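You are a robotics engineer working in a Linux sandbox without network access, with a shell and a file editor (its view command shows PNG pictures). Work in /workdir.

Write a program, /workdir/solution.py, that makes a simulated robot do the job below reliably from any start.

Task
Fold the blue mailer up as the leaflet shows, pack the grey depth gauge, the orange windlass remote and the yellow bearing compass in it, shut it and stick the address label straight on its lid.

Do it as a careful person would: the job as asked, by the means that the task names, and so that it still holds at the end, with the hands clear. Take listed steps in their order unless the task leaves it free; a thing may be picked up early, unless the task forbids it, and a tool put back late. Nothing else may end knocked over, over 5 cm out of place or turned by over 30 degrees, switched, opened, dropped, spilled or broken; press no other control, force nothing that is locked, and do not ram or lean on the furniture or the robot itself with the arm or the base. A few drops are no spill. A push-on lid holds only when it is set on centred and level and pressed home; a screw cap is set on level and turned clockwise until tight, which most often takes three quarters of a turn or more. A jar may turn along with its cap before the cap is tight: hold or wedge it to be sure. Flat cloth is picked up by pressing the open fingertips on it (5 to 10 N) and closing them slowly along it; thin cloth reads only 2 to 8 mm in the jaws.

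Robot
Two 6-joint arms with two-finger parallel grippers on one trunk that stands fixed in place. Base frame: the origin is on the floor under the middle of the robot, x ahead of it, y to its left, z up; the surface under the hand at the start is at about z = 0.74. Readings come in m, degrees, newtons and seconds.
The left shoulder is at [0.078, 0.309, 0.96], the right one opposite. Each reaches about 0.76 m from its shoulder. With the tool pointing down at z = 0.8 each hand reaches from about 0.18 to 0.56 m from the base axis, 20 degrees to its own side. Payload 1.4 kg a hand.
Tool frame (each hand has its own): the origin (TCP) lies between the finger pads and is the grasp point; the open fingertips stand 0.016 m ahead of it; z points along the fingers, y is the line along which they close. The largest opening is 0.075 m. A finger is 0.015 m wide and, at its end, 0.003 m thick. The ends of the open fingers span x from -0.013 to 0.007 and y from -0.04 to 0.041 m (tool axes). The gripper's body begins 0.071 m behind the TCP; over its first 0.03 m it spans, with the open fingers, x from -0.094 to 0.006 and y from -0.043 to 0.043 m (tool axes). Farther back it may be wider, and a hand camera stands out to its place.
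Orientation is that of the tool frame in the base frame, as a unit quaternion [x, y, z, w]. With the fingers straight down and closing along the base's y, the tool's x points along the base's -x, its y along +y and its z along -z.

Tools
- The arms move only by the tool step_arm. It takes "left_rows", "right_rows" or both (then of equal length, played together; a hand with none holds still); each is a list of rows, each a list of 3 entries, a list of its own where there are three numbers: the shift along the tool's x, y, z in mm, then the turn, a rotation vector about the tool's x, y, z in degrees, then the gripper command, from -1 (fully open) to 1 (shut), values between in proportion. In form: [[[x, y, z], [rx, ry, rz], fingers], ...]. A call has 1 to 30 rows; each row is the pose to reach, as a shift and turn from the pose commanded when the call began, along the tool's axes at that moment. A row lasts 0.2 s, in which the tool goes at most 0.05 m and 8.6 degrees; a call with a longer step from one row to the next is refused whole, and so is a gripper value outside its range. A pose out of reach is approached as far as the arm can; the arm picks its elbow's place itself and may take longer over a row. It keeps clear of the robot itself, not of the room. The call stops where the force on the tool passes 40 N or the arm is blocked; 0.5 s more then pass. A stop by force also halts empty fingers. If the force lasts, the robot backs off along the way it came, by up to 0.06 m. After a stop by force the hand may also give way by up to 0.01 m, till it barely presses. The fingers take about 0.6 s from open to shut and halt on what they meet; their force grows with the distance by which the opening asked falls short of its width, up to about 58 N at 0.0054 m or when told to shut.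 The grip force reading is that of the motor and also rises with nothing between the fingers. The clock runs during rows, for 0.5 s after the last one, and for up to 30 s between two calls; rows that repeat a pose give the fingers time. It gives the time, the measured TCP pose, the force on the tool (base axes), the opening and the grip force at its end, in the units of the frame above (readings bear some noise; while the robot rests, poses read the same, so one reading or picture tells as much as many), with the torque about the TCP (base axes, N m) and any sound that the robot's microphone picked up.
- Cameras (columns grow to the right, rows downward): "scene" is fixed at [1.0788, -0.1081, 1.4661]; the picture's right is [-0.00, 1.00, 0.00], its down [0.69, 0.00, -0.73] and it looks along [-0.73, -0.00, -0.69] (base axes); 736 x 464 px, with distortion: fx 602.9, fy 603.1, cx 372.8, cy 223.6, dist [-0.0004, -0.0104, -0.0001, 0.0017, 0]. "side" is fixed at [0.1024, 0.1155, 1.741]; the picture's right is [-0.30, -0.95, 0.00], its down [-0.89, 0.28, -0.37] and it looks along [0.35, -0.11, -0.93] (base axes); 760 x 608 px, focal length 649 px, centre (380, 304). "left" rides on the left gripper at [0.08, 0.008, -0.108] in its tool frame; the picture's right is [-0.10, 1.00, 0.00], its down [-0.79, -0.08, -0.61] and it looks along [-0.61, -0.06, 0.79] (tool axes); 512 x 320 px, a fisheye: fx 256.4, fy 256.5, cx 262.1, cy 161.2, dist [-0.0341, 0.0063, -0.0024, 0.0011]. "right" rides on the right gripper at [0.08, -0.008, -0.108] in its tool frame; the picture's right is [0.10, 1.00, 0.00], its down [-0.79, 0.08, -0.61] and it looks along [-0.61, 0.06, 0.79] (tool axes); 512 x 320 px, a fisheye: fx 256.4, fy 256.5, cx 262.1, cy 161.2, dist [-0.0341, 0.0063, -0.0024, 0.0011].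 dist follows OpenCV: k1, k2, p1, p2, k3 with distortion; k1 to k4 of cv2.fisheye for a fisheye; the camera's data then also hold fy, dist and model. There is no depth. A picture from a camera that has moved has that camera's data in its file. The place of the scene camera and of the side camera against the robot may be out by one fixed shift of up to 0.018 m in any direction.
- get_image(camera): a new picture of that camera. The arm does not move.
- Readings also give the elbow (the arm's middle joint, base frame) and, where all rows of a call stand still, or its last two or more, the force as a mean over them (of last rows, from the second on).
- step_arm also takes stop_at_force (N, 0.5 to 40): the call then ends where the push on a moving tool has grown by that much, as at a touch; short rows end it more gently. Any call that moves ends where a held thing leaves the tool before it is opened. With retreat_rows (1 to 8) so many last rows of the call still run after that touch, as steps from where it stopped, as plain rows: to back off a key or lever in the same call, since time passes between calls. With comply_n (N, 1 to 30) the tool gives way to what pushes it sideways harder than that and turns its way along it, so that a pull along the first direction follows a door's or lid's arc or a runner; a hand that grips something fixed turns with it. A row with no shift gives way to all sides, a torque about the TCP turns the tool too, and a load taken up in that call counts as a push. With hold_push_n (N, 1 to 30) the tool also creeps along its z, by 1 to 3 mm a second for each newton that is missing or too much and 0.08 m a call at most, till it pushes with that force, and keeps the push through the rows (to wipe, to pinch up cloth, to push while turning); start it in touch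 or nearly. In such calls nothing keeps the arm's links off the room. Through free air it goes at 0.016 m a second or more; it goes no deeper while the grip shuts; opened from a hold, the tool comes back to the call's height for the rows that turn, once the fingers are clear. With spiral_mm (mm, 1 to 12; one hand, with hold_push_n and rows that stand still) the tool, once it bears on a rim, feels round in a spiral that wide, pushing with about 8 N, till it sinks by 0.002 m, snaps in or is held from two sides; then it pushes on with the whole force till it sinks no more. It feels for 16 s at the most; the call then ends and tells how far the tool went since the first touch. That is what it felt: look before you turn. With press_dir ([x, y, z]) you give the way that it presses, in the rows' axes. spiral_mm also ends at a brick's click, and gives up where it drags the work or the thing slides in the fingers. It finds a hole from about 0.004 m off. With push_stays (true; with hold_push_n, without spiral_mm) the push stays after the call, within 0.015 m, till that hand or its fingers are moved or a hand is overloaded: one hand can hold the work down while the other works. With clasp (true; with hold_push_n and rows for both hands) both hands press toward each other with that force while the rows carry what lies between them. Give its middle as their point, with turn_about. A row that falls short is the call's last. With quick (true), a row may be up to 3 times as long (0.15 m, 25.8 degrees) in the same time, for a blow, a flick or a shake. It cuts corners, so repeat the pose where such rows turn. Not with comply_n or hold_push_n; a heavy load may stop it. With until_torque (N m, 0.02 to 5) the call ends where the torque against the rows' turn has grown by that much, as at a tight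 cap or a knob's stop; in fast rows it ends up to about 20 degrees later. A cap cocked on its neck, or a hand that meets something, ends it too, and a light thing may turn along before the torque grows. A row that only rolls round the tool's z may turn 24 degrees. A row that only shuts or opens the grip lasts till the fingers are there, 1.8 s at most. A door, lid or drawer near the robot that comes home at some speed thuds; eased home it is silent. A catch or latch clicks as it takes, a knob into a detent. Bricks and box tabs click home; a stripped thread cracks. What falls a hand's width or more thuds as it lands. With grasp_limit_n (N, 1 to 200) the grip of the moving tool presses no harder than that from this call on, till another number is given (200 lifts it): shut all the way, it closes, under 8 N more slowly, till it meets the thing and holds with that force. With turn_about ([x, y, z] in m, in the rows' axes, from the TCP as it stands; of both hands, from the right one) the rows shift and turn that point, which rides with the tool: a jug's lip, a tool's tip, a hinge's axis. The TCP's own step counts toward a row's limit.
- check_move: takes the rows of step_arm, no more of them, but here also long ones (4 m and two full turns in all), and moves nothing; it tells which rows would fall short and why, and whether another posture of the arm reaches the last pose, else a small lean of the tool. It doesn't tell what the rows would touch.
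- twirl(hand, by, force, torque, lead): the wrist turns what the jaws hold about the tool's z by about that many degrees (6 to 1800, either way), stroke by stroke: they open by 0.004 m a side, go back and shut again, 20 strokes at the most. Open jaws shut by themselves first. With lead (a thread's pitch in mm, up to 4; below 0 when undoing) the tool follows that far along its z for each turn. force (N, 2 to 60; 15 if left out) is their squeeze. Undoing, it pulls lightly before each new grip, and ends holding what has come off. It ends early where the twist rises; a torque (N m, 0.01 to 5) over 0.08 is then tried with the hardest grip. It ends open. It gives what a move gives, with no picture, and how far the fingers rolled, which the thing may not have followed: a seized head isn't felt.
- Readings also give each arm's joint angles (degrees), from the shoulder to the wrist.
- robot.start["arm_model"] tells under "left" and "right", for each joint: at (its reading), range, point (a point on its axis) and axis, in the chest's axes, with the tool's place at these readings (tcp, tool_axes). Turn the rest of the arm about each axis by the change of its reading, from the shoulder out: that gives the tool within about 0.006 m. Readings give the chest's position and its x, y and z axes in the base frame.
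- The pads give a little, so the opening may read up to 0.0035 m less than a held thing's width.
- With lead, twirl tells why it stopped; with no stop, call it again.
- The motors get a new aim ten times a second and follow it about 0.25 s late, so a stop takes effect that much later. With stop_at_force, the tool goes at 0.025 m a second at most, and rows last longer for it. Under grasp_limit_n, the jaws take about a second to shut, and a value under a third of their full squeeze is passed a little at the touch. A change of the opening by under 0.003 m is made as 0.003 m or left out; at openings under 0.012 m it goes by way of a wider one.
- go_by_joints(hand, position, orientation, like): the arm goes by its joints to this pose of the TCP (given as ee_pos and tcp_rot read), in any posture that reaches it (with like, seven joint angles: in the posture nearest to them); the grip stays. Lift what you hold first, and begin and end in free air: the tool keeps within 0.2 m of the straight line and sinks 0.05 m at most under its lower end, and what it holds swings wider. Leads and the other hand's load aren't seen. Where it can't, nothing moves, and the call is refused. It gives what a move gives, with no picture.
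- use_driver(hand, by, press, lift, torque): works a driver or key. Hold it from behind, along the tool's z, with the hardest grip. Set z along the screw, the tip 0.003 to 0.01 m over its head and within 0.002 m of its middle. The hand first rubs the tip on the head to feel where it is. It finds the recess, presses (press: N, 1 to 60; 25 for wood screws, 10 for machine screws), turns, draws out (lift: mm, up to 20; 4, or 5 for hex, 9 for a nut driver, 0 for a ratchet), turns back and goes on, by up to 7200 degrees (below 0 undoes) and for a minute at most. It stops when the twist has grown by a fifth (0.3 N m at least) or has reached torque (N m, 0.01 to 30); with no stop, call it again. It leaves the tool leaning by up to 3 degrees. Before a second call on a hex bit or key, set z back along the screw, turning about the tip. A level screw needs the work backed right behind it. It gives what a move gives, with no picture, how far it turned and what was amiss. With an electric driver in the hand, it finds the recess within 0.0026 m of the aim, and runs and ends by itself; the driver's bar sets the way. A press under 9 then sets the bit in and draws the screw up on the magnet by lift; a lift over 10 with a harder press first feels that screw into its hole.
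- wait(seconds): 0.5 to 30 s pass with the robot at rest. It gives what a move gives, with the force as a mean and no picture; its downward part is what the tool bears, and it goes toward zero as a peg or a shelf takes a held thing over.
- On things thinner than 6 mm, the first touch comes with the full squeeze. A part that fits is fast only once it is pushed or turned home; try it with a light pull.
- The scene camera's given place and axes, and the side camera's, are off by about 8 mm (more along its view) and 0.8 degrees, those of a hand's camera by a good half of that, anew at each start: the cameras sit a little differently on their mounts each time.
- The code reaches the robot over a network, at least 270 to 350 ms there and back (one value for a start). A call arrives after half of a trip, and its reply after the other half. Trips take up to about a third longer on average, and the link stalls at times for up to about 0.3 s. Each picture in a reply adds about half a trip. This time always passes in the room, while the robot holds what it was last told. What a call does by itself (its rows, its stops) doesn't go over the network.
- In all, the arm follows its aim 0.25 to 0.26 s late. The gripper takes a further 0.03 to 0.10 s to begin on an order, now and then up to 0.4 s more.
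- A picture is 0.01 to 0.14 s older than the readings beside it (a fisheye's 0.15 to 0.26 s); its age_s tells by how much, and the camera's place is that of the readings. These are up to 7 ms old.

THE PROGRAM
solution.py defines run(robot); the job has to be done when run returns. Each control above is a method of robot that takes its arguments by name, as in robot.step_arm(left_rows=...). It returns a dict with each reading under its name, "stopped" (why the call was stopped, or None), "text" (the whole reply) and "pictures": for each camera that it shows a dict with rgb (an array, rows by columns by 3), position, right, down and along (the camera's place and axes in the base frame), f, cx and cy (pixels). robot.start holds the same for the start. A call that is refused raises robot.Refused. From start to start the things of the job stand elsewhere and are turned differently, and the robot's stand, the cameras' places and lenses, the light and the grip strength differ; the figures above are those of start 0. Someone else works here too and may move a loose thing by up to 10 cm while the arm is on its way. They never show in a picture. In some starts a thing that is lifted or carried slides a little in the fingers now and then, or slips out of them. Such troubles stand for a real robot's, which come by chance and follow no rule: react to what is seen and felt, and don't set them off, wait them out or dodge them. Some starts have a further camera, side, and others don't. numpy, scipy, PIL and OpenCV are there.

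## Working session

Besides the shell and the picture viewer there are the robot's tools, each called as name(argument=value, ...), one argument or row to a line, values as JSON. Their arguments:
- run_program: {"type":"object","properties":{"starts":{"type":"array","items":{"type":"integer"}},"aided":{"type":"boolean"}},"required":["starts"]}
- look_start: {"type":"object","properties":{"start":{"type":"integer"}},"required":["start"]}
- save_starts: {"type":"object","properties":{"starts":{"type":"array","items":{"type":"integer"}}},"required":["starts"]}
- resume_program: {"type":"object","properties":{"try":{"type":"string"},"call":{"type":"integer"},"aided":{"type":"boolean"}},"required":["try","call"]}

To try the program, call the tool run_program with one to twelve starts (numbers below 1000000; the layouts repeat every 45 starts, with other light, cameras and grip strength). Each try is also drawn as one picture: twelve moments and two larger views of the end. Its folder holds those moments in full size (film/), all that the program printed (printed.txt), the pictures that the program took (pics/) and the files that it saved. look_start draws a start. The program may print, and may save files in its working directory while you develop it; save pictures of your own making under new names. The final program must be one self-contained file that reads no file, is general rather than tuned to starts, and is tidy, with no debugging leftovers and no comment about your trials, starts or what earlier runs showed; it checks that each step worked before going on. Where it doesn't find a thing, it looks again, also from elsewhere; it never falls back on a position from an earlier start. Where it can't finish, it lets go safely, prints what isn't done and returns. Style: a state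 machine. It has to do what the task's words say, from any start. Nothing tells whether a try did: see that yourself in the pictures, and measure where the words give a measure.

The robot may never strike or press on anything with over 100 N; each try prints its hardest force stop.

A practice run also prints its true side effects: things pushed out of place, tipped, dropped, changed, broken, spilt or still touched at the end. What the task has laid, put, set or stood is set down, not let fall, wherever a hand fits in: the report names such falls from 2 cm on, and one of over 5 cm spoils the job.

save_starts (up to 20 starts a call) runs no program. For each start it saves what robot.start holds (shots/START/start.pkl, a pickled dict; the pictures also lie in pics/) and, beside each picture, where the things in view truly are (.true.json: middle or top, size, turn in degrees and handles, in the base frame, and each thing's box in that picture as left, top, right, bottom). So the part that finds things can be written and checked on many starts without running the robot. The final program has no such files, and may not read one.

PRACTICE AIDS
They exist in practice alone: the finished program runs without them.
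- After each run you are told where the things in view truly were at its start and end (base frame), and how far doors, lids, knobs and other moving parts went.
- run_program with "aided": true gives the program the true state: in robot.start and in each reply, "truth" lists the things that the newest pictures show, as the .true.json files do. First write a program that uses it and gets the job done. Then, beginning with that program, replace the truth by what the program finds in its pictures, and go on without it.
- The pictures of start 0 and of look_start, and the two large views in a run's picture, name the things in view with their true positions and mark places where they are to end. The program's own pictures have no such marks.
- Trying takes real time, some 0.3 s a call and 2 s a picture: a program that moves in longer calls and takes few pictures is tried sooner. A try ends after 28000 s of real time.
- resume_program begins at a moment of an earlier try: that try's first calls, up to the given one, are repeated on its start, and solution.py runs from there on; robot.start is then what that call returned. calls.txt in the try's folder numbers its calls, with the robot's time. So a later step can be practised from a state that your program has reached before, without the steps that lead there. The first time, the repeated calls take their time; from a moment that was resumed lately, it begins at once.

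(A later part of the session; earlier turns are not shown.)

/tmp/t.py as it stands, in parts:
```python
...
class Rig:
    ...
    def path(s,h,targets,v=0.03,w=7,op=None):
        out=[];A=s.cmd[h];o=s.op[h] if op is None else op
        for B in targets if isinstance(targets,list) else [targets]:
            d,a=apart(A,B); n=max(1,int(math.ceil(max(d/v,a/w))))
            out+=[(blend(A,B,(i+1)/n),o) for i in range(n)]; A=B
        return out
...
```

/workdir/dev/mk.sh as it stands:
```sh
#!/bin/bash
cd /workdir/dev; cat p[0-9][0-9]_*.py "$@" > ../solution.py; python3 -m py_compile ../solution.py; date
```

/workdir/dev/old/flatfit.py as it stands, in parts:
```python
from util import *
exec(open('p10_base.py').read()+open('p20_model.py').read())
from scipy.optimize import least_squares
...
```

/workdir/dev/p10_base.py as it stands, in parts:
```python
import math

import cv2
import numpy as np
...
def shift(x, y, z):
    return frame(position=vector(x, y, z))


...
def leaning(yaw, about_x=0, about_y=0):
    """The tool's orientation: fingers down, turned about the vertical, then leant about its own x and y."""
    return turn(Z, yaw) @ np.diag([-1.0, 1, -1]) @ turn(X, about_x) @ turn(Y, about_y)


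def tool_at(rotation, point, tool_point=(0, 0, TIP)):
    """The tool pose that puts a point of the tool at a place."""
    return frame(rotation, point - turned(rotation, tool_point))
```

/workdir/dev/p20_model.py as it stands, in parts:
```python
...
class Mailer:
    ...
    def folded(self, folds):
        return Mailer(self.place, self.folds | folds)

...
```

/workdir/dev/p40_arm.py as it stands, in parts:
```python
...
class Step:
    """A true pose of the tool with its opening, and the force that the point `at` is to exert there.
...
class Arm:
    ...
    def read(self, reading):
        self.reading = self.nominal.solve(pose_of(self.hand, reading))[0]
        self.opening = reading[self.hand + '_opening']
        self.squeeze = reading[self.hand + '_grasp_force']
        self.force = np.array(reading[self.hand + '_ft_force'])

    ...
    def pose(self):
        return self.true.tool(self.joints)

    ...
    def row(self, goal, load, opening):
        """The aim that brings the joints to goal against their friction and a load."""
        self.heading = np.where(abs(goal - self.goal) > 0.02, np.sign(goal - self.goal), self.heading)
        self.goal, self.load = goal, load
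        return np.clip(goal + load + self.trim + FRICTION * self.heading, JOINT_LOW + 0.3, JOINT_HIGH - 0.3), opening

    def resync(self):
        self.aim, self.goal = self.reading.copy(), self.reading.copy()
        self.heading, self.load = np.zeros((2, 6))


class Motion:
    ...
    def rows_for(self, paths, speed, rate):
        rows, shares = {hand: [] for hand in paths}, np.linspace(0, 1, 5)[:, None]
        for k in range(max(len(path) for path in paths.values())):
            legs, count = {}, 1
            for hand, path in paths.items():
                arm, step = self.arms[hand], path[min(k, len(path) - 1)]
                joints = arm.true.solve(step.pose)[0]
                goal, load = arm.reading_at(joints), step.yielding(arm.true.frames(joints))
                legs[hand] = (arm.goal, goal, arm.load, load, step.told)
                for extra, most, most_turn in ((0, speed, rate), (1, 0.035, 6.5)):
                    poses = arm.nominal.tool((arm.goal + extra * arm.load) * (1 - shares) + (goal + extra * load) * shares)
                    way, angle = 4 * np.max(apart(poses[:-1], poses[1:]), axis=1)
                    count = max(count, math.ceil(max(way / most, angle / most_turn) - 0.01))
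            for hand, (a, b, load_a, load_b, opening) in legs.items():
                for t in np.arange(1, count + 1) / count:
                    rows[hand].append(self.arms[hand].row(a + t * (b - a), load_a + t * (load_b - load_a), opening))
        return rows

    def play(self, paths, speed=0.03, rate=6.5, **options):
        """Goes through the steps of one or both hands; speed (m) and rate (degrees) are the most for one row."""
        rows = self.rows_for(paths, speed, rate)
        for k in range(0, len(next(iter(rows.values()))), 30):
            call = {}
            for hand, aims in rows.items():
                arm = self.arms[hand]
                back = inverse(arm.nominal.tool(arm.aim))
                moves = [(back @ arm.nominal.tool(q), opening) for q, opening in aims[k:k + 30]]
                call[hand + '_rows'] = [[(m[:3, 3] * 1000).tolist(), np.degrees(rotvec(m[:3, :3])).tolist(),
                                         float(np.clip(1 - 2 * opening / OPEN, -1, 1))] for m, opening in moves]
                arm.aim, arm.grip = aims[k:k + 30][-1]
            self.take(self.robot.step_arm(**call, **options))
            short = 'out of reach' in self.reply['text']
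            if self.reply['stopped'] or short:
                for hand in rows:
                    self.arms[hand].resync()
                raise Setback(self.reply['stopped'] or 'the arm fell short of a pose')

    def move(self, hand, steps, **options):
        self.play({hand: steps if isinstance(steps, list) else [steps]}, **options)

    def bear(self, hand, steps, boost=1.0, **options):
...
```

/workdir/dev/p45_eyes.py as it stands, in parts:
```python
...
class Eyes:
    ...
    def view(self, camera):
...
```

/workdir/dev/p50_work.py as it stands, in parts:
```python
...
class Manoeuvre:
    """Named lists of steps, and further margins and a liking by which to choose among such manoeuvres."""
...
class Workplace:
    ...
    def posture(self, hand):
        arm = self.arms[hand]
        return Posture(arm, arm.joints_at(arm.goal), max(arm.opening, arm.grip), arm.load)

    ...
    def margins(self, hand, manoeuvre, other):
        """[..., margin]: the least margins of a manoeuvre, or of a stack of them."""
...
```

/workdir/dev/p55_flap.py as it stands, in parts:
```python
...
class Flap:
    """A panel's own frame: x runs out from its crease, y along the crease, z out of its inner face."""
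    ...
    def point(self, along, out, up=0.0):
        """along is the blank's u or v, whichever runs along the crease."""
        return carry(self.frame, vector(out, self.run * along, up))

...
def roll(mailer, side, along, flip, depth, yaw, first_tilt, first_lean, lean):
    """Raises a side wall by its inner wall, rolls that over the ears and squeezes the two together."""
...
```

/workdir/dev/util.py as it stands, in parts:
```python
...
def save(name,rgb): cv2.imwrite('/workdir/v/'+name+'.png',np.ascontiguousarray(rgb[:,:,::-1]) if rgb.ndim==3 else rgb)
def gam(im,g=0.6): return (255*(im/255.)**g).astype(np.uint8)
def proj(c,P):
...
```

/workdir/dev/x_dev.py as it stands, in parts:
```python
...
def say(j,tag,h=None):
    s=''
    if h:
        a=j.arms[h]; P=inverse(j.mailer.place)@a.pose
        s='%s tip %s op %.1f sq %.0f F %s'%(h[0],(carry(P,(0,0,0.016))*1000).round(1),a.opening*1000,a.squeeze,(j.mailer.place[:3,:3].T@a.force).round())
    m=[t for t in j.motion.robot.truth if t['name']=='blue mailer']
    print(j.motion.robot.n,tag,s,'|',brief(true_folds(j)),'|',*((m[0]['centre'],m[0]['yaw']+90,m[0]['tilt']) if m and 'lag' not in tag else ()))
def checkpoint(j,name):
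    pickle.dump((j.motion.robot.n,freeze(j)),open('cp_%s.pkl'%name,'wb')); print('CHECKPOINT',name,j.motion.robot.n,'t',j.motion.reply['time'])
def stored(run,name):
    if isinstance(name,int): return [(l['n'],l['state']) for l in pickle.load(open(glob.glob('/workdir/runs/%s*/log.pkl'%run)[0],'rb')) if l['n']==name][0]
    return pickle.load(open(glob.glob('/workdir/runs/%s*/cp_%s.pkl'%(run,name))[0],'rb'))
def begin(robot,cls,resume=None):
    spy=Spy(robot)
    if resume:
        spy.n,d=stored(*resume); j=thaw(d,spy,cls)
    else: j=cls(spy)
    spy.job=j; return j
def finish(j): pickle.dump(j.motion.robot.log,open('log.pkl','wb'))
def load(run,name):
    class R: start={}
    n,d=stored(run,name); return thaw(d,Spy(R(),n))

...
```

View /workdir/v/a.png

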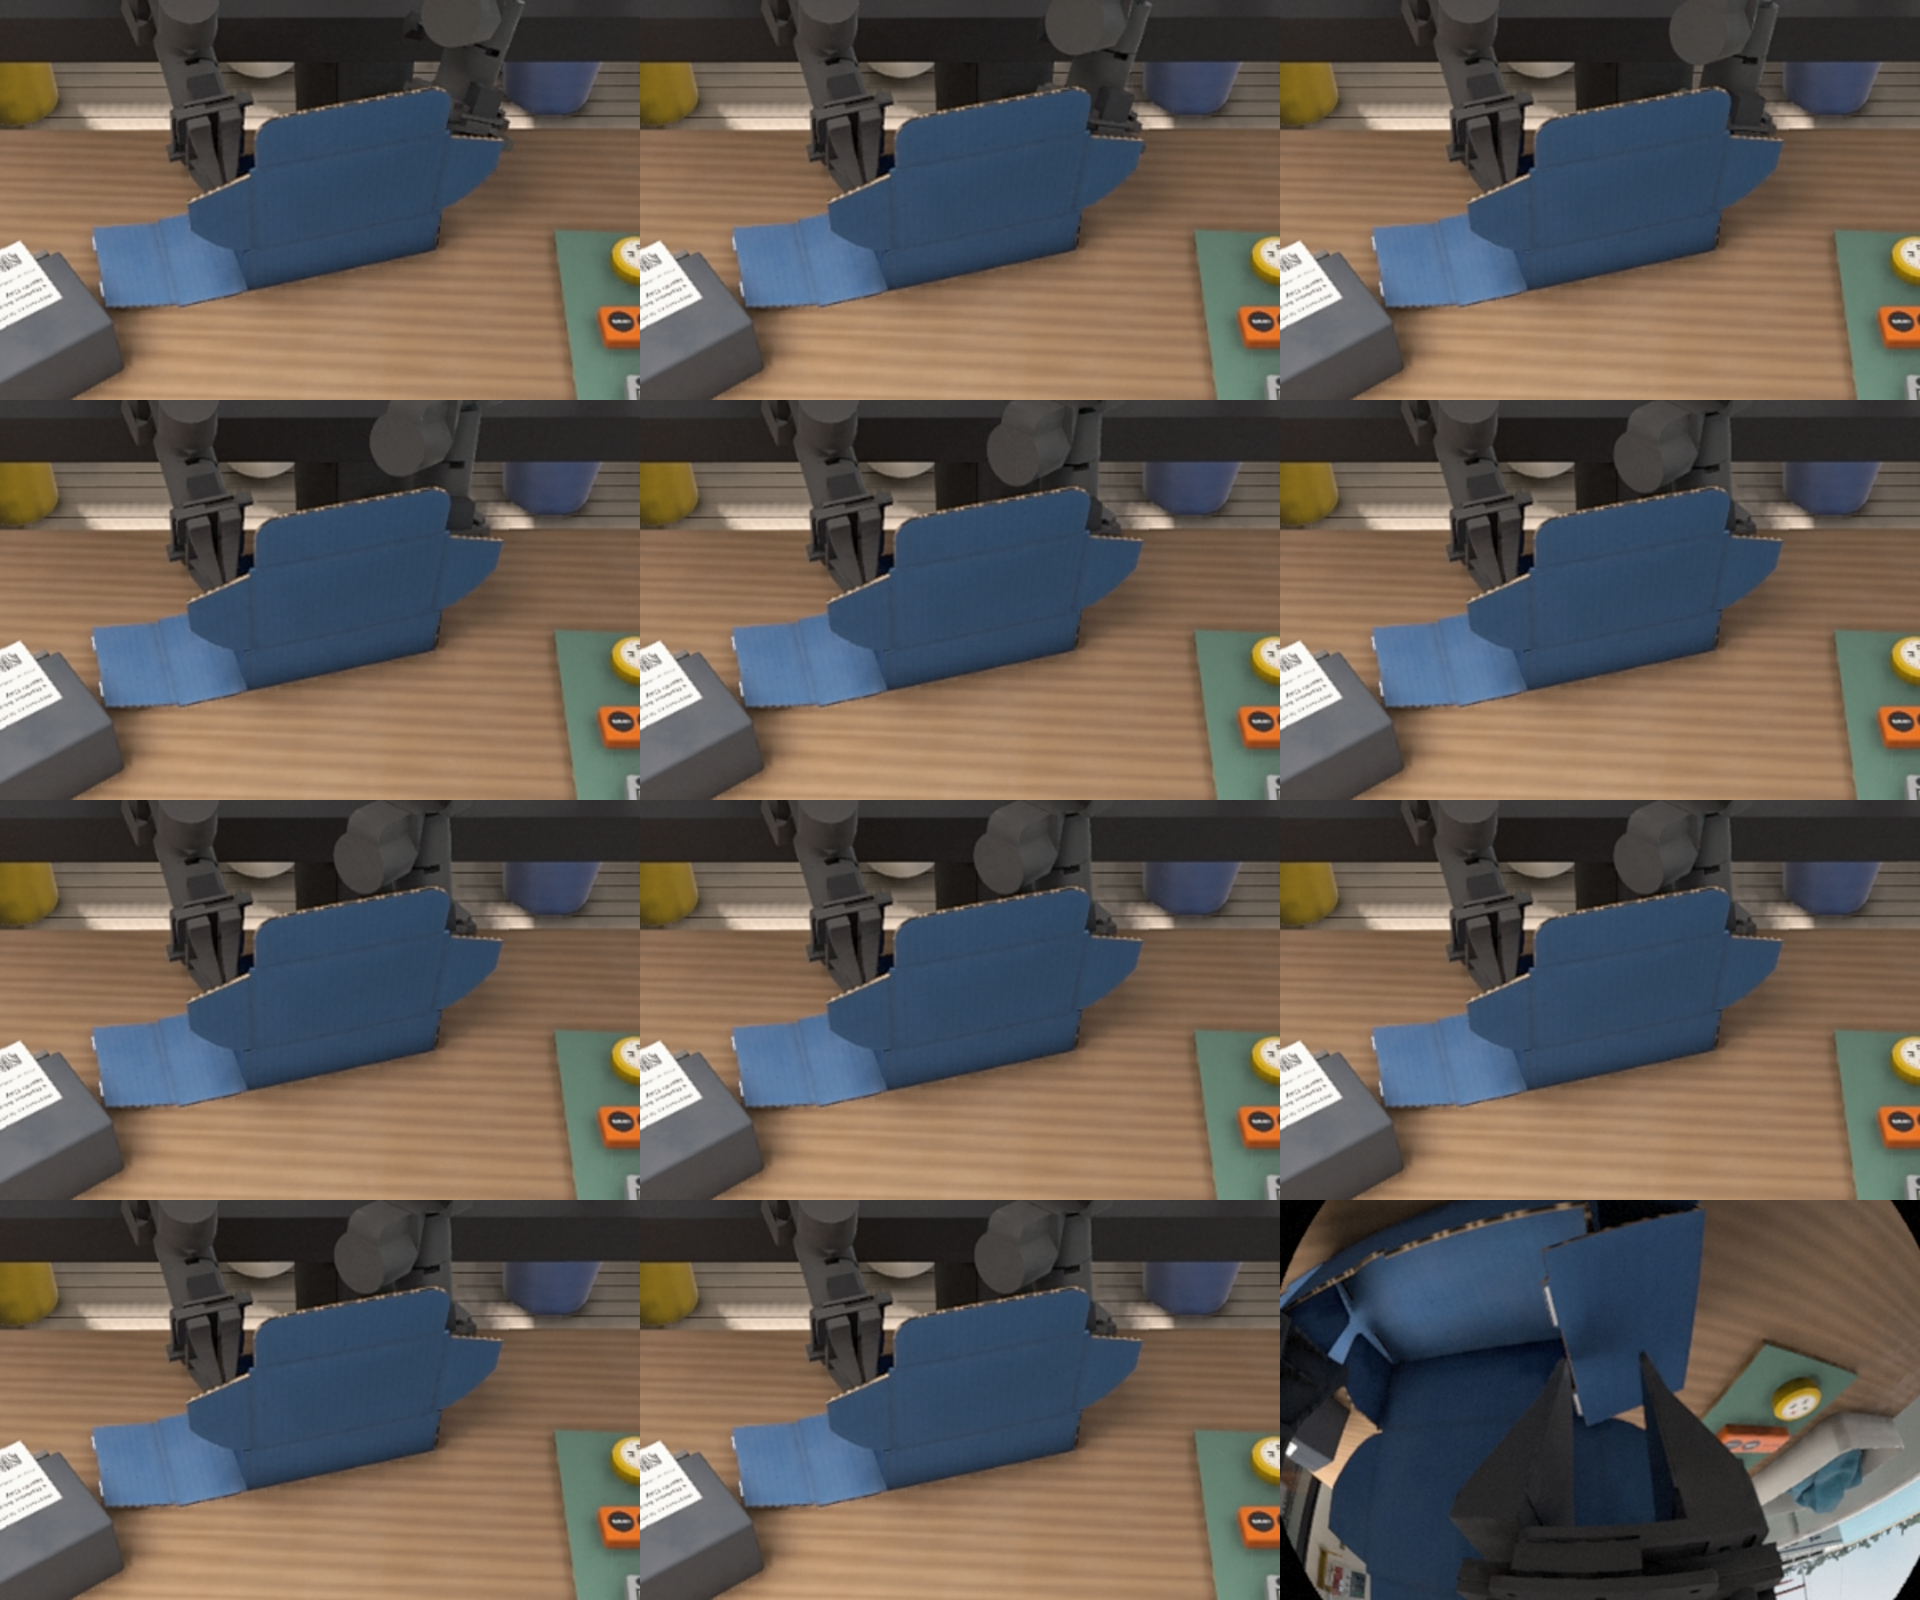

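```bash
cd /workdir/dev
cat > e19.py <<'EOF'
def run(robot):
    j=begin(robot,Workplace,('032',312))
    try:
        h='left'; side='left'; flip=1
        base=Flap(j.mailer.folded({'left outer':0}),'left outer')
        card=j.mailer.folded({'left outer':90,'left top':90,'left inner':90})
        def seat(lean,along,up,force=0):
            R=base.axes@leaning(-90*flip,0,lean)
            at=base.point(along,-0.0034,0.0685+up)
            return Step(tool_at(R,at,(0.006,0,-0.071)),0.0098,-force*Z,at,card,['left outer','left top','left inner'],0)
        def st(tag): j.eyes.view('scene'); j.eyes.view('left'); say(j,tag,h)
        p=[-0.012,0.891,0.02,-6.198,17.54,-1.469,-17.533]
        M=roll(j.mailer,side,*p)
        j.motion.move(h,M['shut'],grasp_limit_n=6); st('shut')
        for lean,al,up in((-25,-0.035,0.035),(-34,-0.035,0.022),(-43,-0.03,0.012)):
            s=seat(lean,al,up); print(j.margins(h,Manoeuvre(a=[Step(s.pose[None],0.01,card=card,touch=s.touch)]),j.posture('right')).round(1))
            j.motion.move(h,s,grasp_limit_n=6,speed=0.008,rate=3); st('lean')
        checkpoint(j,'lean')
        for up,f in((0.006,0),(0.003,2),(0.002,6),(0.001,10),(0,14),(0,18),(0,24),(0,30)):
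            j.motion.move(h,[seat(-43,-0.03,up,f)]*2,grasp_limit_n=6,speed=0.003); st('press %d'%f)
        j.motion.move(h,[seat(-43,-0.03,0,18)]*2,grasp_limit_n=30); st('squeeze')
        s=seat(-43,-0.03,0.01)
        j.motion.move(h,s,grasp_limit_n=6); st('up')
        j.motion.move(h,[Step(s.pose,0.03)]*2,grasp_limit_n=200); st('open')
        j.motion.move(h,[Step(shift(0,0,0.07)@s.pose,0.03)]*2); st('away')
        j.mailer=card; checkpoint(j,'rolled')
    finally: finish(j)
EOF
./mk.sh x_dev.py x_do.py e19.py
```

```text
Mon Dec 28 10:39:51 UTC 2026
```

resume_program(
  try="032_start14",
  call=312,
  aided=true,
)

```text
start 14: the program ran to its end; ended at 762 s after 48 calls; force stops 0; side effects: ml box right front ear is still touched; ml box right back ear is still touched; picture: runs/033_start14/film.png
truly, at the start (base frame, m): blue mailer middle [0.394, -0.033, 0.741], turned -76.0 degrees; grey depth gauge middle [0.628, 0.269, 0.758], turned -97.0 degrees; blue mailer inside top [0.397, -0.032, 0.743], turned -76.0 degrees; orange windlass remote middle [0.538, 0.275, 0.758], turned -90.0 degrees; yellow bearing compass middle [0.454, 0.281, 0.758], turned -94.0 degrees; address label middle [0.533, -0.335, 0.815], turned -53.0 degrees; blue mailer front wall middle [0.302, -0.057, 0.741], turned to 0.0 degrees (shut 90.0, open 0.0); blue mailer right front ear middle [0.334, -0.18, 0.741], turned to -0.0 degrees (shut 90.0, open 0.0); blue mailer right outer wall middle [0.427, -0.166, 0.741], turned to 0.0 degrees (shut 90.0, open 0.0); blue mailer right wall top middle [0.436, -0.202, 0.741], turned to 0.0 degrees (shut 90.0, open 0.0); blue mailer right inner wall middle [0.445, -0.237, 0.741], turned to 0.0 degrees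 (shut 90.0, open 0.0); blue mailer left front ear middle [0.271, 0.067, 0.741], turned to -0.0 degrees (shut 90.0, open 0.0); blue mailer right back ear middle [0.516, -0.134, 0.741], turned to 0.0 degrees (shut 90.0, open 0.0); blue mailer back wall middle [0.486, -0.01, 0.741], turned to -0.0 degrees (shut 90.0, open 0.0); blue mailer left outer wall middle [0.36, 0.099, 0.741], turned to 0.0 degrees (shut 90.0, open 0.0); blue mailer left wall top middle [0.351, 0.135, 0.741], turned to 0.0 degrees (shut 90.0, open 0.0)
truly, at the end (base frame, m): blue mailer middle [0.397, -0.04, 0.741], turned -78.0 degrees; grey depth gauge middle [0.628, 0.269, 0.758], turned -97.0 degrees; blue mailer inside top [0.401, -0.039, 0.743], turned -78.0 degrees; orange windlass remote middle [0.538, 0.275, 0.758], turned -90.0 degrees; yellow bearing compass middle [0.454, 0.281, 0.758], turned -94.0 degrees; address label middle [0.533, -0.335, 0.815], turned -53.0 degrees; blue mailer left inner wall middle [0.374, 0.071, 0.811], turned to 74.6 degrees (shut 90.0, open 0.0); blue mailer right back ear middle [0.456, -0.133, 0.777], turned to 84.0 degrees (shut 90.0, open 0.0); blue mailer right front ear middle [0.383, -0.154, 0.775], turned to 71.8 degrees (shut 90.0, open 0.0); blue mailer left wall top middle [0.368, 0.102, 0.798], turned to 35.6 degrees (shut 90.0, open 0.0); blue mailer right outer wall middle [0.425, -0.174, 0.742], turned to 0.1 degrees (shut 90.0, open 0.0); blue mailer left back ear middle [0.414, 0.067, 0.777], turned to 86.3 degrees (shut 90.0, open 0.0); blue mailer left lid wing middle [0.449, 0.09, 0.868], turned to 0.2 degrees (shut 90.0, open 0.0); blue mailer left outer wall middle [0.372, 0.081, 0.768], turned to 51.8 degrees (shut 90.0, open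 0.0); blue mailer left front ear middle [0.342, 0.051, 0.775], turned to 87.4 degrees (shut 90.0, open 0.0); blue mailer right wall top middle [0.433, -0.21, 0.742], turned to -0.8 degrees (shut 90.0, open 0.0)
truly, parts that move: blue mailer front wall turns from 90 (shut) to 0 (open) degrees: 0 at the start, 0 to 88.2 on the way, 86.3 at the end; blue mailer right front ear turns from 90 (shut) to 0 (open) degrees: -0 at the start, -0 to 87.3 on the way, 71.8 at the end; blue mailer right outer wall turns from 90 (shut) to 0 (open) degrees: 0 at the start, 0 to 0.3 on the way, 0.1 at the end; blue mailer right wall top turns from 90 (shut) to 0 (open) degrees: 0 at the start, -0.9 to 0 on the way, -0.8 at the end; blue mailer right inner wall turns from 90 (shut) to 0 (open) degrees: 0 at the start, 0 to 13.5 on the way, 13.5 at the end; blue mailer left front ear turns from 90 (shut) to 0 (open) degrees: -0 at the start, -14 to 146.6 on the way, 87.4 at the end; blue mailer right back ear turns from 90 (shut) to 0 (open) degrees: 0 at the start, 0 to 100.5 on the way, 84 at the end; blue mailer back wall turns from 90 (shut) to 0 (open) degrees: -0 at the start, -0.1 to 83.3 on the way, 83 at the end
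   2.   2.   2.  -0.2]]
321 lean l tip [  8.  100.1  29.9] op 13.7 sq 4 F [-3.  0.  3.] | Linner=123 Louter=90 Ltop=49 LfrontE=90 LbackE=90 RbackE=86 RfrontE=81 | [0.391, -0.04, 0.741] 15.0 0
[[ 4.6  2.   2.   2.   2.  -0.1]]
324 lean l tip [19.4 99.8 27.8] op 8.7 sq 25 F [-6.  3. 10.] | Linner=121 Louter=90 Ltop=59 LfrontE=90 LbackE=90 RbackE=86 RfrontE=78 | [0.397, -0.042, 0.741] 12.0 0
CHECKPOINT lean 324 t 733.4
327 press 0 l tip [20.8 99.5 27.5] op 8.7 sq 25 F [-6.  3. 13.] | Linner=120 Louter=90 Ltop=59 LfrontE=90 LbackE=90 RbackE=85 RfrontE=76 | [0.397, -0.042, 0.741] 12.0 0
330 press 2 l tip [21.6 99.  26.7] op 8.7 sq 25 F [-9.  3. 16.] | Linner=120 Louter=90 Ltop=60 LfrontE=90 LbackE=90 RbackE=85 RfrontE=76 | [0.398, -0.042, 0.741] 12.0 0
333 press 6 l tip [21.  98.9 25.8] op 8.7 sq 26 F [-10.   5.  20.] | Linner=120 Louter=90 Ltop=60 LfrontE=90 LbackE=90 RbackE=85 RfrontE=75 | [0.398, -0.042, 0.741] 12.0 0
336 press 10 l tip [20.5 98.9 24.7] op 8.7 sq 26 F [-11.   5.  24.] | Linner=119 Louter=90 Ltop=60 LfrontE=90 LbackE=90 RbackE=85 RfrontE=75 | [0.398, -0.042, 0.741] 12.0 0
339 press 14 l tip [20.1 99.  23.3] op 9.1 sq 27 F [-11.   5.  27.] | Linner=119 Louter=90 Ltop=61 LfrontE=90 LbackE=90 RbackE=85 RfrontE=75 | [0.398, -0.042, 0.741] 12.0 0
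342 press 18 l tip [ 18.6 100.6  19.2] op 9.1 sq 27 F [-13.   5.  29.] | Linner=119 Louter=90 Ltop=61 LfrontE=90 LbackE=90 RbackE=84 RfrontE=75 | [0.398, -0.042, 0.741] 12.0 0
345 press 24 l tip [17.7 99.9 16.8] op 9.1 sq 27 F [-13.   3.  31.] | Linner=118 Louter=90 Ltop=61 LfrontE=90 LbackE=90 RbackE=84 RfrontE=74 | [0.398, -0.042, 0.741] 12.0 0
348 press 30 l tip [ 16.5 102.1  11.9] op 9.1 sq 28 F [-13.   3.  34.] | Louter=90 Linner=118 Ltop=62 LfrontE=90 LbackE=90 RbackE=84 RfrontE=74 | [0.398, -0.042, 0.741] 12.0 0
351 squeeze l tip [21.4 97.9 18.6] op 9.1 sq 28 F [-12.   3.  26.] | Louter=90 Linner=117 Ltop=62 LbackE=90 LfrontE=90 RbackE=84 RfrontE=74 | [0.398, -0.042, 0.741] 12.0 0
354 up l tip [27.  97.8 23.8] op 9.1 sq 28 F [-3.  1.  1.] | Louter=90 Linner=117 Ltop=62 LbackE=90 LfrontE=90 RbackE=84 RfrontE=73 | [0.399, -0.042, 0.741] 11.0 0
357 open l tip [30.5 97.  23.9] op 30.0 sq 0 F [-0. -1.  1.] | Louter=90 Linner=115 LbackE=90 Ltop=52 RbackE=84 LfrontE=90 RfrontE=73 | [0.399, -0.042, 0.741] 11.0 0
360 away l tip [ 34.2 101.2  89.6] op 30.0 sq 0 F [-0.  0. -0.] | Linner=75 RbackE=84 RfrontE=72 Ltop=36 LbackE=86 Louter=52 LfrontE=87 | [0.397, -0.04, 0.741] 12.0 0
CHECKPOINT rolled 360 t 760.5
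```

```bash
cd /workdir/dev && cat ../runs/033*/printed.txt | cut -c1-220 | head -8; cat > mont.py <<'EOF'
from util import *
import sys
d=sorted(glob.glob('../runs/%s*'%(sys.argv[3] if len(sys.argv)>3 else '')))[-1]
L=pickle.load(open(d+'/log.pkl','rb'))
L=[l for l in L if sys.argv[1]=='all' or l['cam'] in sys.argv[1].split(',')]
sel=eval('L['+sys.argv[2]+']') if ':' in sys.argv[2] else [L[int(i)] for i in sys.argv[2].split(',')]
ims=[]
for l in sel:
    im=l['pic']['rgb']
    if l['cam'] in('scene','side'):
        p=proj(l['pic'],np.array([0.39,-0.04,0.8])); x=int(np.clip(p[0]-200,0,im.shape[1]-400)); y=int(np.clip(p[1]-125,0,im.shape[0]-250)); im=im[y:y+250,x:x+400]
    im=cv2.resize(im,(512,320),interpolation=cv2.INTER_CUBIC); cv2.putText(im,'%s %s'%(l['n'],l['cam']),(5,20),0,0.6,(0,255,0),2); ims.append(im)
n=3 if len(ims)>4 else 2
while len(ims)%n: ims.append(0*ims[0])
save('a',gam(np.vstack([np.hstack(ims[j:j+n]) for j in range(0,len(ims),n)]),0.7))
EOF
python3 mont.py left 0,2,3,7,11,14
```

```text
315 shut l tip [-5.3 96.4 39.2] op 18.2 sq 5 F [-1.  2.  4.] | Linner=129 Ltop=32 Louter=90 LfrontE=90 RbackE=87 RfrontE=83 LbackE=90 | [0.39, -0.04, 0.741] 16.0 0
[[ 6.1  2.   2.   2.   2.  -0.1]]
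318 lean l tip [-0.9 98.2 36.9] op 18.2 sq 4 F [-1. -1.  6.] | Linner=128 Louter=90 Ltop=40 LfrontE=90 RbackE=87 RfrontE=82 LbackE=90 | [0.39, -0.04, 0.741] 16.0 0
[[ 5.5  2.   2.   2.   2.  -0.2]]
321 lean l tip [  8.  100.1  29.9] op 13.7 sq 4 F [-3.  0.  3.] | Linner=123 Louter=90 Ltop=49 LfrontE=90 LbackE=90 RbackE=86 RfrontE=81 | [0.391, -0.04, 0.741] 15.0 0
[[ 4.6  2.   2.   2.   2.  -0.1]]
324 lean l tip [19.4 99.8 27.8] op 8.7 sq 25 F [-6.  3. 10.] | Linner=121 Louter=90 Ltop=59 LfrontE=90 LbackE=90 RbackE=86 RfrontE=78 | [0.397, -0.042, 0.741] 12.0 0
CHECKPOINT lean 324 t 733.4
```

View /workdir/v/a.png

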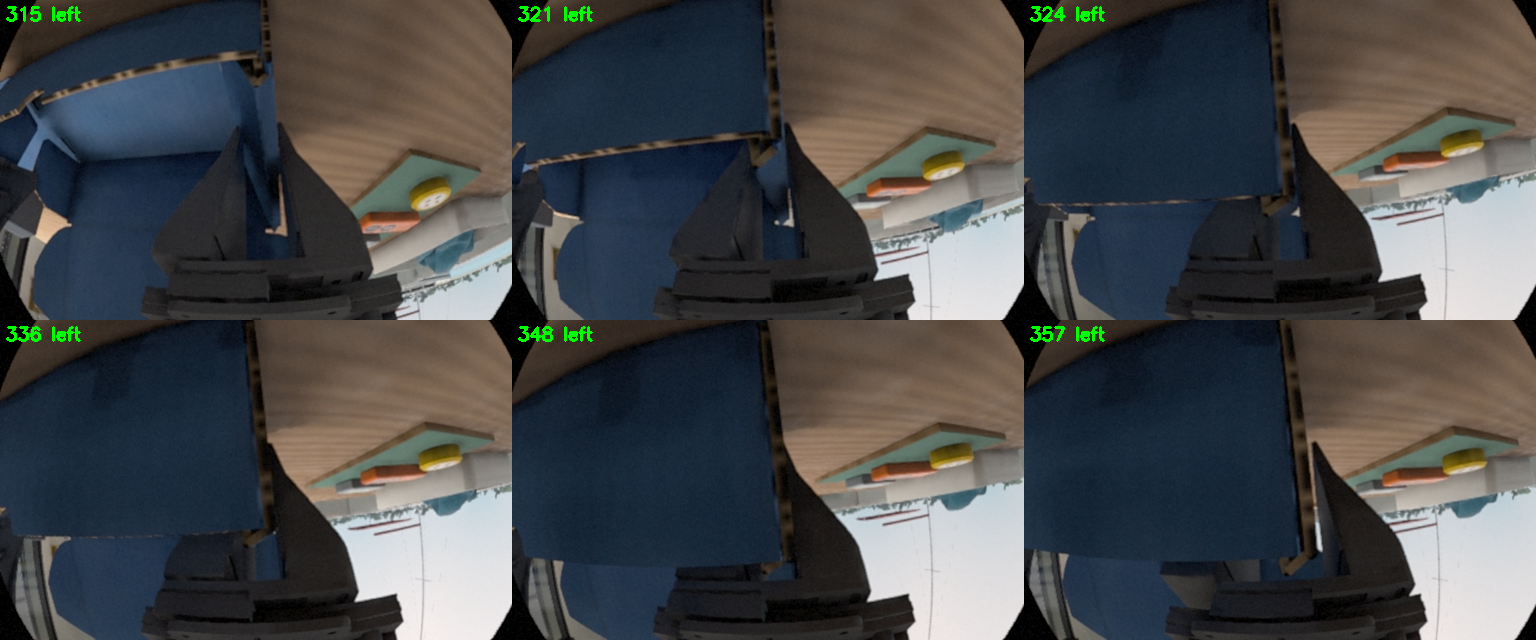

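```bash
cd /workdir/dev && python3 - <<'EOF'
s=open('e19.py').read()
s=s.replace("['left outer','left top','left inner'],0)","['left outer','left top','left inner'],0.011)")
s=s.replace("j.motion.move(h,M['shut'],grasp_limit_n=6); st('shut')","j.motion.move(h,[Step(M['shut'][0].pose,0.011)]*2,grasp_limit_n=200); st('shut')")
s=s.replace("grasp_limit_n=6,","").replace(",grasp_limit_n=6","").replace("-43","-46")
s=s.replace("j.motion.move(h,[seat(-46,-0.03,0,18)]*2,grasp_limit_n=30); st('squeeze')","s=seat(-46,-0.03,0,24); s.told=0.007; j.motion.move(h,[s]*2); st('squeeze')")
open('e20.py','w').write(s)
EOF
./mk.sh x_dev.py x_do.py e20.py
```

```text
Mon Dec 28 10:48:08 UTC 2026
```

resume_program(
  try="032_start14",
  call=312,
  aided=true,
)

```text
start 14: the program crashed; ended at 732 s after 7 calls; force stops 0; side effects: ml box right back ear is still touched; ml box left side is still touched; ml box left inner is still touched; picture: runs/034_start14/film.png
truly, at the start (base frame, m): blue mailer middle [0.394, -0.033, 0.741], turned -76.0 degrees; grey depth gauge middle [0.628, 0.269, 0.758], turned -97.0 degrees; blue mailer inside top [0.397, -0.032, 0.743], turned -76.0 degrees; orange windlass remote middle [0.538, 0.275, 0.758], turned -90.0 degrees; yellow bearing compass middle [0.454, 0.281, 0.758], turned -94.0 degrees; address label middle [0.533, -0.335, 0.815], turned -53.0 degrees; blue mailer front wall middle [0.302, -0.057, 0.741], turned to 0.0 degrees (shut 90.0, open 0.0); blue mailer right front ear middle [0.334, -0.18, 0.741], turned to -0.0 degrees (shut 90.0, open 0.0); blue mailer right outer wall middle [0.427, -0.166, 0.741], turned to 0.0 degrees (shut 90.0, open 0.0); blue mailer right wall top middle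 [0.436, -0.202, 0.741], turned to 0.0 degrees (shut 90.0, open 0.0); blue mailer right inner wall middle [0.445, -0.237, 0.741], turned to 0.0 degrees (shut 90.0, open 0.0); blue mailer left front ear middle [0.271, 0.067, 0.741], turned to -0.0 degrees (shut 90.0, open 0.0); blue mailer right back ear middle [0.516, -0.134, 0.741], turned to 0.0 degrees (shut 90.0, open 0.0); blue mailer back wall middle [0.486, -0.01, 0.741], turned to -0.0 degrees (shut 90.0, open 0.0); blue mailer left outer wall middle [0.36, 0.099, 0.741], turned to 0.0 degrees (shut 90.0, open 0.0); blue mailer left wall top middle [0.351, 0.135, 0.741], turned to 0.0 degrees (shut 90.0, open 0.0)
truly, at the end (base frame, m): blue mailer middle [0.391, -0.041, 0.743], turned -74.0 degrees; grey depth gauge middle [0.628, 0.269, 0.758], turned -97.0 degrees; blue mailer inside top [0.395, -0.04, 0.745], turned -74.0 degrees; orange windlass remote middle [0.538, 0.275, 0.758], turned -90.0 degrees; yellow bearing compass middle [0.454, 0.281, 0.758], turned -94.0 degrees; address label middle [0.533, -0.335, 0.815], turned -53.0 degrees; blue mailer left inner wall middle [0.363, 0.05, 0.782], turned to 121.1 degrees (shut 90.0, open 0.0); blue mailer left outer wall middle [0.361, 0.058, 0.777], turned to 90.3 degrees (shut 90.0, open 0.0); blue mailer left wall top middle [0.362, 0.055, 0.813], turned to 53.9 degrees (shut 90.0, open 0.0); blue mailer left front ear middle [0.327, 0.045, 0.777], turned to 90.0 degrees (shut 90.0, open 0.0); blue mailer right back ear middle [0.456, -0.127, 0.779], turned to 87.5 degrees (shut 90.0, open 0.0); blue mailer left back ear middle [0.398, 0.066, 0.779], turned to 89.9 degrees (shut 90.0, open 0.0); blue mailer right front ear middle [0.385, -0.15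, 0.777], turned to 83.9 degrees (shut 90.0, open 0.0); blue mailer right outer wall middle [0.43, -0.172, 0.743], turned to 0.1 degrees (shut 90.0, open 0.0); blue mailer right wall top middle [0.44, -0.207, 0.743], turned to -0.9 degrees (shut 90.0, open 0.0); blue mailer right lid wing middle [0.497, -0.131, 0.871], turned to 0.2 degrees (shut 90.0, open 0.0)
truly, parts that move: blue mailer front wall turns from 90 (shut) to 0 (open) degrees: 0 at the start, 0 to 0 on the way, 0 at the end; blue mailer right front ear turns from 90 (shut) to 0 (open) degrees: -0 at the start, -0 to 83.9 on the way, 83.9 at the end; blue mailer right outer wall turns from 90 (shut) to 0 (open) degrees: 0 at the start, 0 to 0.1 on the way, 0.1 at the end; blue mailer right wall top turns from 90 (shut) to 0 (open) degrees: 0 at the start, -0.9 to 0 on the way, -0.9 at the end; blue mailer right inner wall turns from 90 (shut) to 0 (open) degrees: 0 at the start, 0 to 0 on the way, 0 at the end; blue mailer left front ear turns from 90 (shut) to 0 (open) degrees: -0 at the start, -0 to 90.5 on the way, 90 at the end; blue mailer right back ear turns from 90 (shut) to 0 (open) degrees: 0 at the start, 0 to 87.5 on the way, 87.5 at the end; blue mailer back wall turns from 90 (shut) to 0 (open) degrees: -0 at the start, -0 to -0 on the way, -0 at the end
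315 shut l tip [-4.9 99.4 38.8] op 12.2 sq 9 F [-1.  3.  3.] | Linner=124 Ltop=48 Louter=90 LfrontE=90 RbackE=87 RfrontE=83 LbackE=90 | [0.39, -0.04, 0.741] 16.0 0
[[ 6.1  2.   2.   2.   2.  -0.1]]
318 lean l tip [ -0.9 101.5  37.4] op 11.8 sq 5 F [-2.  1.  2.] | Linner=122 Ltop=52 Louter=90 LfrontE=90 RbackE=87 RfrontE=83 LbackE=90 | [0.39, -0.04, 0.741] 16.0 0
[[ 5.5  2.   2.   2.   2.  -0.2]]
  !! 319 stopped in row 2 (left hand): the held thing left the tool; the commanded pose is now the measured one ["left joints allow a turn about the tool's z of: [180.0, -60.0]", 'stopped in row 2 (left hand): the held thing left the tool; the commanded pose is now the measured one']
Traceback (most recent call last):
  File "solution.py", line 1517, in run
    j.motion.move(h,s,speed=0.008,rate=3); st('lean')
    ~~~~~~~~~~~~~^^^^^^^^^^^^^^^^^^^^^^^^
  File "solution.py", line 692, in move
    self.play({hand: steps if isinstance(steps, list) else [steps]}, **options)
    ~~~~~~~~~^^^^^^^^^^^^^^^^^^^^^^^^^^^^^^^^^^^^^^^^^^^^^^^^^^^^^^^^^^^^^^^^^^
  File "solution.py", line 689, in play
    raise Setback(self.reply['stopped'] or 'the arm fell short of a pose')
<run_path>.Setback: stopped in row 2 (left hand): the held thing left the tool; the commanded pose is now the measured one
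```

```bash
cd /workdir/dev && cat ../runs/034*/printed.txt | cut -c1-220 | head -12
```

```text
315 shut l tip [-4.9 99.4 38.8] op 12.2 sq 9 F [-1.  3.  3.] | Linner=124 Ltop=48 Louter=90 LfrontE=90 RbackE=87 RfrontE=83 LbackE=90 | [0.39, -0.04, 0.741] 16.0 0
[[ 6.1  2.   2.   2.   2.  -0.1]]
318 lean l tip [ -0.9 101.5  37.4] op 11.8 sq 5 F [-2.  1.  2.] | Linner=122 Ltop=52 Louter=90 LfrontE=90 RbackE=87 RfrontE=83 LbackE=90 | [0.39, -0.04, 0.741] 16.0 0
[[ 5.5  2.   2.   2.   2.  -0.2]]
  !! 319 stopped in row 2 (left hand): the held thing left the tool; the commanded pose is now the measured one ["left joints allow a turn about the tool's z of: [180.0, -60.0]", 'stopped in row 2 (left hand): the held t
Traceback (most recent call last):
  File "solution.py", line 1517, in run
    j.motion.move(h,s,speed=0.008,rate=3); st('lean')
```

```bash
cd /workdir/dev && python3 - <<'EOF'
s=open('p40_arm.py').read()
s=s.replace("""        rows, shares = {hand: [] for hand in paths}, np.linspace(0, 1, 5)[:, None]
""","""        \"\"\"The rows for each hand, and for each row the number of the step that it leads to.\"\"\"
        rows, numbers, shares = {hand: [] for hand in paths}, [], np.linspace(0, 1, 5)[:, None]
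""")
s=s.replace("""        return rows

    def play(self, paths, speed=0.03, rate=6.5, **options):
        \"\"\"Goes through the steps of one or both hands; speed (m) and rate (degrees) are the most for one row.\"\"\"
        rows = self.rows_for(paths, speed, rate)
        for k in range(0, len(next(iter(rows.values()))), 30):
""","""            numbers += [k] * count
        return rows, numbers

    def play(self, paths, speed=0.03, rate=6.5, slips=0, **options):
        \"\"\"Goes through the steps of one or both hands.

        speed (m) and rate (degrees) are the most for one row; slips is how often a hold may be lost on the way.
        \"\"\"
        rows, numbers = self.rows_for(paths, speed, rate)
        for k in range(0, len(numbers), 30):
""")
s=s.replace("""                    self.arms[hand].resync()
                raise Setback""","""                    self.arms[hand].resync()
                slip = re.search(r'row (\\d+).*left the tool', self.reply['stopped'] or '')
                if slip and slips:
                    rest = {hand: path[min(numbers[k + int(slip[1]) - 1], len(path) - 1):] for hand, path in paths.items()}
                    return self.play(rest, speed, rate, slips - 1, **options)
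                raise Setback""")
open('p40_arm.py','w').write(s)
s=open('p10_base.py').read().replace("import math\n","import math\nimport re\n",1); open('p10_base.py','w').write(s)
s=open('e20.py').read().replace("speed=0.008","slips=5,speed=0.008").replace("speed=0.003","slips=5,speed=0.003").replace("j.motion.move(h,s); st('up')","j.motion.move(h,s,slips=5); st('up')")
open('e20.py','w').write(s)
EOF
./mk.sh x_dev.py x_do.py e20.py
```

```text
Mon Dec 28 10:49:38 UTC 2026
```

resume_program(
  try="032_start14",
  call=312,
  aided=true,
)

```text
start 14: the program ran to its end; ended at 765 s after 49 calls; force stops 0; side effects: ml box right front ear is still touched; ml box right back ear is still touched; picture: runs/035_start14/film.png
truly, at the start (base frame, m): blue mailer middle [0.394, -0.033, 0.741], turned -76.0 degrees; grey depth gauge middle [0.628, 0.269, 0.758], turned -97.0 degrees; blue mailer inside top [0.397, -0.032, 0.743], turned -76.0 degrees; orange windlass remote middle [0.538, 0.275, 0.758], turned -90.0 degrees; yellow bearing compass middle [0.454, 0.281, 0.758], turned -94.0 degrees; address label middle [0.533, -0.335, 0.815], turned -53.0 degrees; blue mailer front wall middle [0.302, -0.057, 0.741], turned to 0.0 degrees (shut 90.0, open 0.0); blue mailer right front ear middle [0.334, -0.18, 0.741], turned to -0.0 degrees (shut 90.0, open 0.0); blue mailer right outer wall middle [0.427, -0.166, 0.741], turned to 0.0 degrees (shut 90.0, open 0.0); blue mailer right wall top middle [0.436, -0.202, 0.741], turned to 0.0 degrees (shut 90.0, open 0.0); blue mailer right inner wall middle [0.445, -0.237, 0.741], turned to 0.0 degrees (shut 90.0, open 0.0); blue mailer left front ear middle [0.271, 0.067, 0.741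], turned to -0.0 degrees (shut 90.0, open 0.0); blue mailer right back ear middle [0.516, -0.134, 0.741], turned to 0.0 degrees (shut 90.0, open 0.0); blue mailer back wall middle [0.486, -0.01, 0.741], turned to -0.0 degrees (shut 90.0, open 0.0); blue mailer left outer wall middle [0.36, 0.099, 0.741], turned to 0.0 degrees (shut 90.0, open 0.0); blue mailer left wall top middle [0.351, 0.135, 0.741], turned to 0.0 degrees (shut 90.0, open 0.0)
truly, at the end (base frame, m): blue mailer middle [0.397, -0.033, 0.742], turned -79.0 degrees; grey depth gauge middle [0.628, 0.269, 0.758], turned -97.0 degrees; blue mailer inside top [0.401, -0.032, 0.744], turned -79.0 degrees; orange windlass remote middle [0.538, 0.275, 0.758], turned -90.0 degrees; yellow bearing compass middle [0.454, 0.281, 0.758], turned -94.0 degrees; address label middle [0.533, -0.335, 0.815], turned -53.0 degrees; blue mailer left inner wall middle [0.375, 0.078, 0.811], turned to 73.9 degrees (shut 90.0, open 0.0); blue mailer right back ear middle [0.455, -0.127, 0.778], turned to 82.7 degrees (shut 90.0, open 0.0); blue mailer right front ear middle [0.382, -0.148, 0.775], turned to 68.9 degrees (shut 90.0, open 0.0); blue mailer right outer wall middle [0.424, -0.167, 0.742], turned to 0.7 degrees (shut 90.0, open 0.0); blue mailer left wall top middle [0.369, 0.109, 0.799], turned to 37.8 degrees (shut 90.0, open 0.0); blue mailer left back ear middle [0.415, 0.074, 0.778], turned to 85.8 degrees (shut 90.0, open 0.0); blue mailer left lid wing middle [0.451, 0.097, 0.869], turned to 0.2 degrees (shut 90.0, open 0.0); blue mailer left outer wall middle [0.373, 0.089, 0.769], turned to 51.8 degrees (shut 90.0, open 0.0); blue mailer left front ear middle [0.342, 0.059, 0.776], turned to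 87.4 degrees (shut 90.0, open 0.0); blue mailer right wall top middle [0.431, -0.203, 0.743], turned to -0.8 degrees (shut 90.0, open 0.0)
truly, parts that move: blue mailer front wall turns from 90 (shut) to 0 (open) degrees: 0 at the start, 0 to 0 on the way, 0 at the end; blue mailer right front ear turns from 90 (shut) to 0 (open) degrees: -0 at the start, -0 to 83.9 on the way, 68.9 at the end; blue mailer right outer wall turns from 90 (shut) to 0 (open) degrees: 0 at the start, 0 to 0.7 on the way, 0.7 at the end; blue mailer right wall top turns from 90 (shut) to 0 (open) degrees: 0 at the start, -0.9 to 0 on the way, -0.8 at the end; blue mailer right inner wall turns from 90 (shut) to 0 (open) degrees: 0 at the start, 0 to 13.5 on the way, 13.5 at the end; blue mailer left front ear turns from 90 (shut) to 0 (open) degrees: -0 at the start, -0 to 90.5 on the way, 87.4 at the end; blue mailer right back ear turns from 90 (shut) to 0 (open) degrees: 0 at the start, 0 to 87.5 on the way, 82.7 at the end; blue mailer back wall turns from 90 (shut) to 0 (open) degrees: -0 at the start, -0 to 82.8 on the way, 82.8 at the end
=90 RbackE=86 RfrontE=81 Rinner=14 | [0.393, -0.041, 0.742] 14.0 0
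[[ 4.4  2.   2.   2.   2.  -0.1]]
325 lean l tip [ 31.3 101.9  22.8] op 11.0 sq 4 F [-2. -0.  4.] | Louter=90 Linner=120 LbackE=90 Ltop=58 RbackE=83 LfrontE=90 RfrontE=70 Rinner=14 | [0.398, -0.037, 0.742] 11.0 0
CHECKPOINT lean 325 t 736.3
328 press 0 l tip [ 32.6 102.2  20.4] op 11.0 sq 4 F [-3.  1.  5.] | Louter=90 Linner=120 LbackE=90 Ltop=60 RbackE=83 LfrontE=90 RfrontE=70 Rinner=14 | [0.399, -0.037, 0.742] 11.0 0
331 press 2 l tip [ 32.4 102.   19.9] op 10.6 sq 3 F [-4.  2. 10.] | Louter=90 Linner=119 LbackE=90 Ltop=60 RbackE=83 LfrontE=90 RfrontE=70 Rinner=14 | [0.399, -0.037, 0.742] 11.0 0
334 press 6 l tip [ 32.  102.2  19.2] op 10.6 sq 2 F [-4.  2. 14.] | Louter=90 Linner=119 LbackE=90 Ltop=61 RbackE=83 LfrontE=90 RfrontE=70 Rinner=14 | [0.399, -0.037, 0.742] 11.0 0
337 press 10 l tip [ 31.7 102.2  18.5] op 11.0 sq 4 F [-5.  2. 19.] | Louter=90 Linner=117 LbackE=90 Ltop=63 RbackE=83 LfrontE=90 RfrontE=70 Rinner=14 | [0.399, -0.037, 0.742] 11.0 0
340 press 14 l tip [ 30.9 102.   17.6] op 11.0 sq 4 F [-6.  3. 24.] | Louter=90 Linner=116 LbackE=90 Ltop=63 RbackE=83 LfrontE=90 RfrontE=70 Rinner=14 | [0.399, -0.037, 0.742] 11.0 0
343 press 18 l tip [ 30.  101.6  16.9] op 11.0 sq 4 F [-6.  1. 26.] | Louter=90 Linner=116 LbackE=90 Ltop=64 RbackE=83 LfrontE=90 RfrontE=70 Rinner=14 | [0.399, -0.037, 0.742] 11.0 0
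346 press 24 l tip [ 26.8 105.   11.1] op 11.0 sq 4 F [-5.  1. 28.] | Louter=90 Linner=115 LbackE=90 Ltop=65 RbackE=83 LfrontE=90 RfrontE=70 Rinner=14 | [0.399, -0.037, 0.742] 11.0 0
349 press 30 l tip [ 24.8 105.4   9.1] op 11.0 sq 4 F [-5.  2. 34.] | Louter=90 Linner=114 LbackE=90 Ltop=66 RbackE=83 LfrontE=90 RfrontE=70 Rinner=14 | [0.399, -0.037, 0.742] 11.0 0
352 squeeze l tip [ 26.8 104.   11.2] op 9.9 sq 24 F [-3.  5. 30.] | Louter=90 Linner=114 LbackE=90 Ltop=66 RbackE=83 LfrontE=90 RfrontE=70 Rinner=14 | [0.399, -0.037, 0.741] 11.0 0
355 up l tip [ 35.2 102.   21.8] op 11.4 sq 1 F [-1.  0. -1.] | Louter=90 Linner=118 LbackE=90 Ltop=62 RbackE=83 LfrontE=90 RfrontE=70 Rinner=14 | [0.399, -0.036, 0.742] 11.0 0
358 open l tip [36.6 99.1 24. ] op 30.4 sq 0 F [ 0. -0. -0.] | Louter=89 Linner=110 LbackE=89 Ltop=54 RbackE=83 LfrontE=90 RfrontE=69 back=83 | [0.399, -0.035, 0.742] 11.0 0
361 away l tip [ 38.1 102.1  90.9] op 30.4 sq 0 F [ 0. -1.  0.] | Linner=74 RbackE=83 RfrontE=69 Ltop=38 LbackE=86 Louter=52 LfrontE=87 | [0.397, -0.033, 0.742] 11.0 0
CHECKPOINT rolled 361 t 764.1
```

```bash
cd /workdir/dev && cat ../runs/035*/printed.txt | cut -c1-180 | head -9
```

```text
315 shut l tip [-4.9 99.4 38.8] op 12.2 sq 9 F [-1.  3.  3.] | Linner=124 Ltop=48 Louter=90 LfrontE=90 RbackE=87 RfrontE=83 LbackE=90 | [0.39, -0.04, 0.741] 16.0 0
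[[ 6.1  2.   2.   2.   2.  -0.1]]
318 lean l tip [ -0.9 101.5  37.4] op 11.8 sq 5 F [-2.  1.  2.] | Linner=122 Ltop=52 Louter=90 LfrontE=90 RbackE=87 RfrontE=83 LbackE=90 | [0.39, -0.04, 0.741] 16.0 0
[[ 5.5  2.   2.   2.   2.  -0.2]]
  !! 319 stopped in row 2 (left hand): the held thing left the tool; the commanded pose is now the measured one ["left joints allow a turn about the tool's z of: [180.0, -60.0]", '
322 lean l tip [14.6 99.3 25.1] op 13.3 sq 3 F [-1.  2.  2.] | Linner=122 Louter=90 Ltop=55 LbackE=90 LfrontE=90 RbackE=86 RfrontE=81 Rinner=14 | [0.393, -0.041, 0.742] 14.0 0
[[ 4.4  2.   2.   2.   2.  -0.1]]
325 lean l tip [ 31.3 101.9  22.8] op 11.0 sq 4 F [-2. -0.  4.] | Louter=90 Linner=120 LbackE=90 Ltop=58 RbackE=83 LfrontE=90 RfrontE=70 Rinner=14 | [0.398, -0.037, 0.742] 11.0 0
CHECKPOINT lean 325 t 736.3
```

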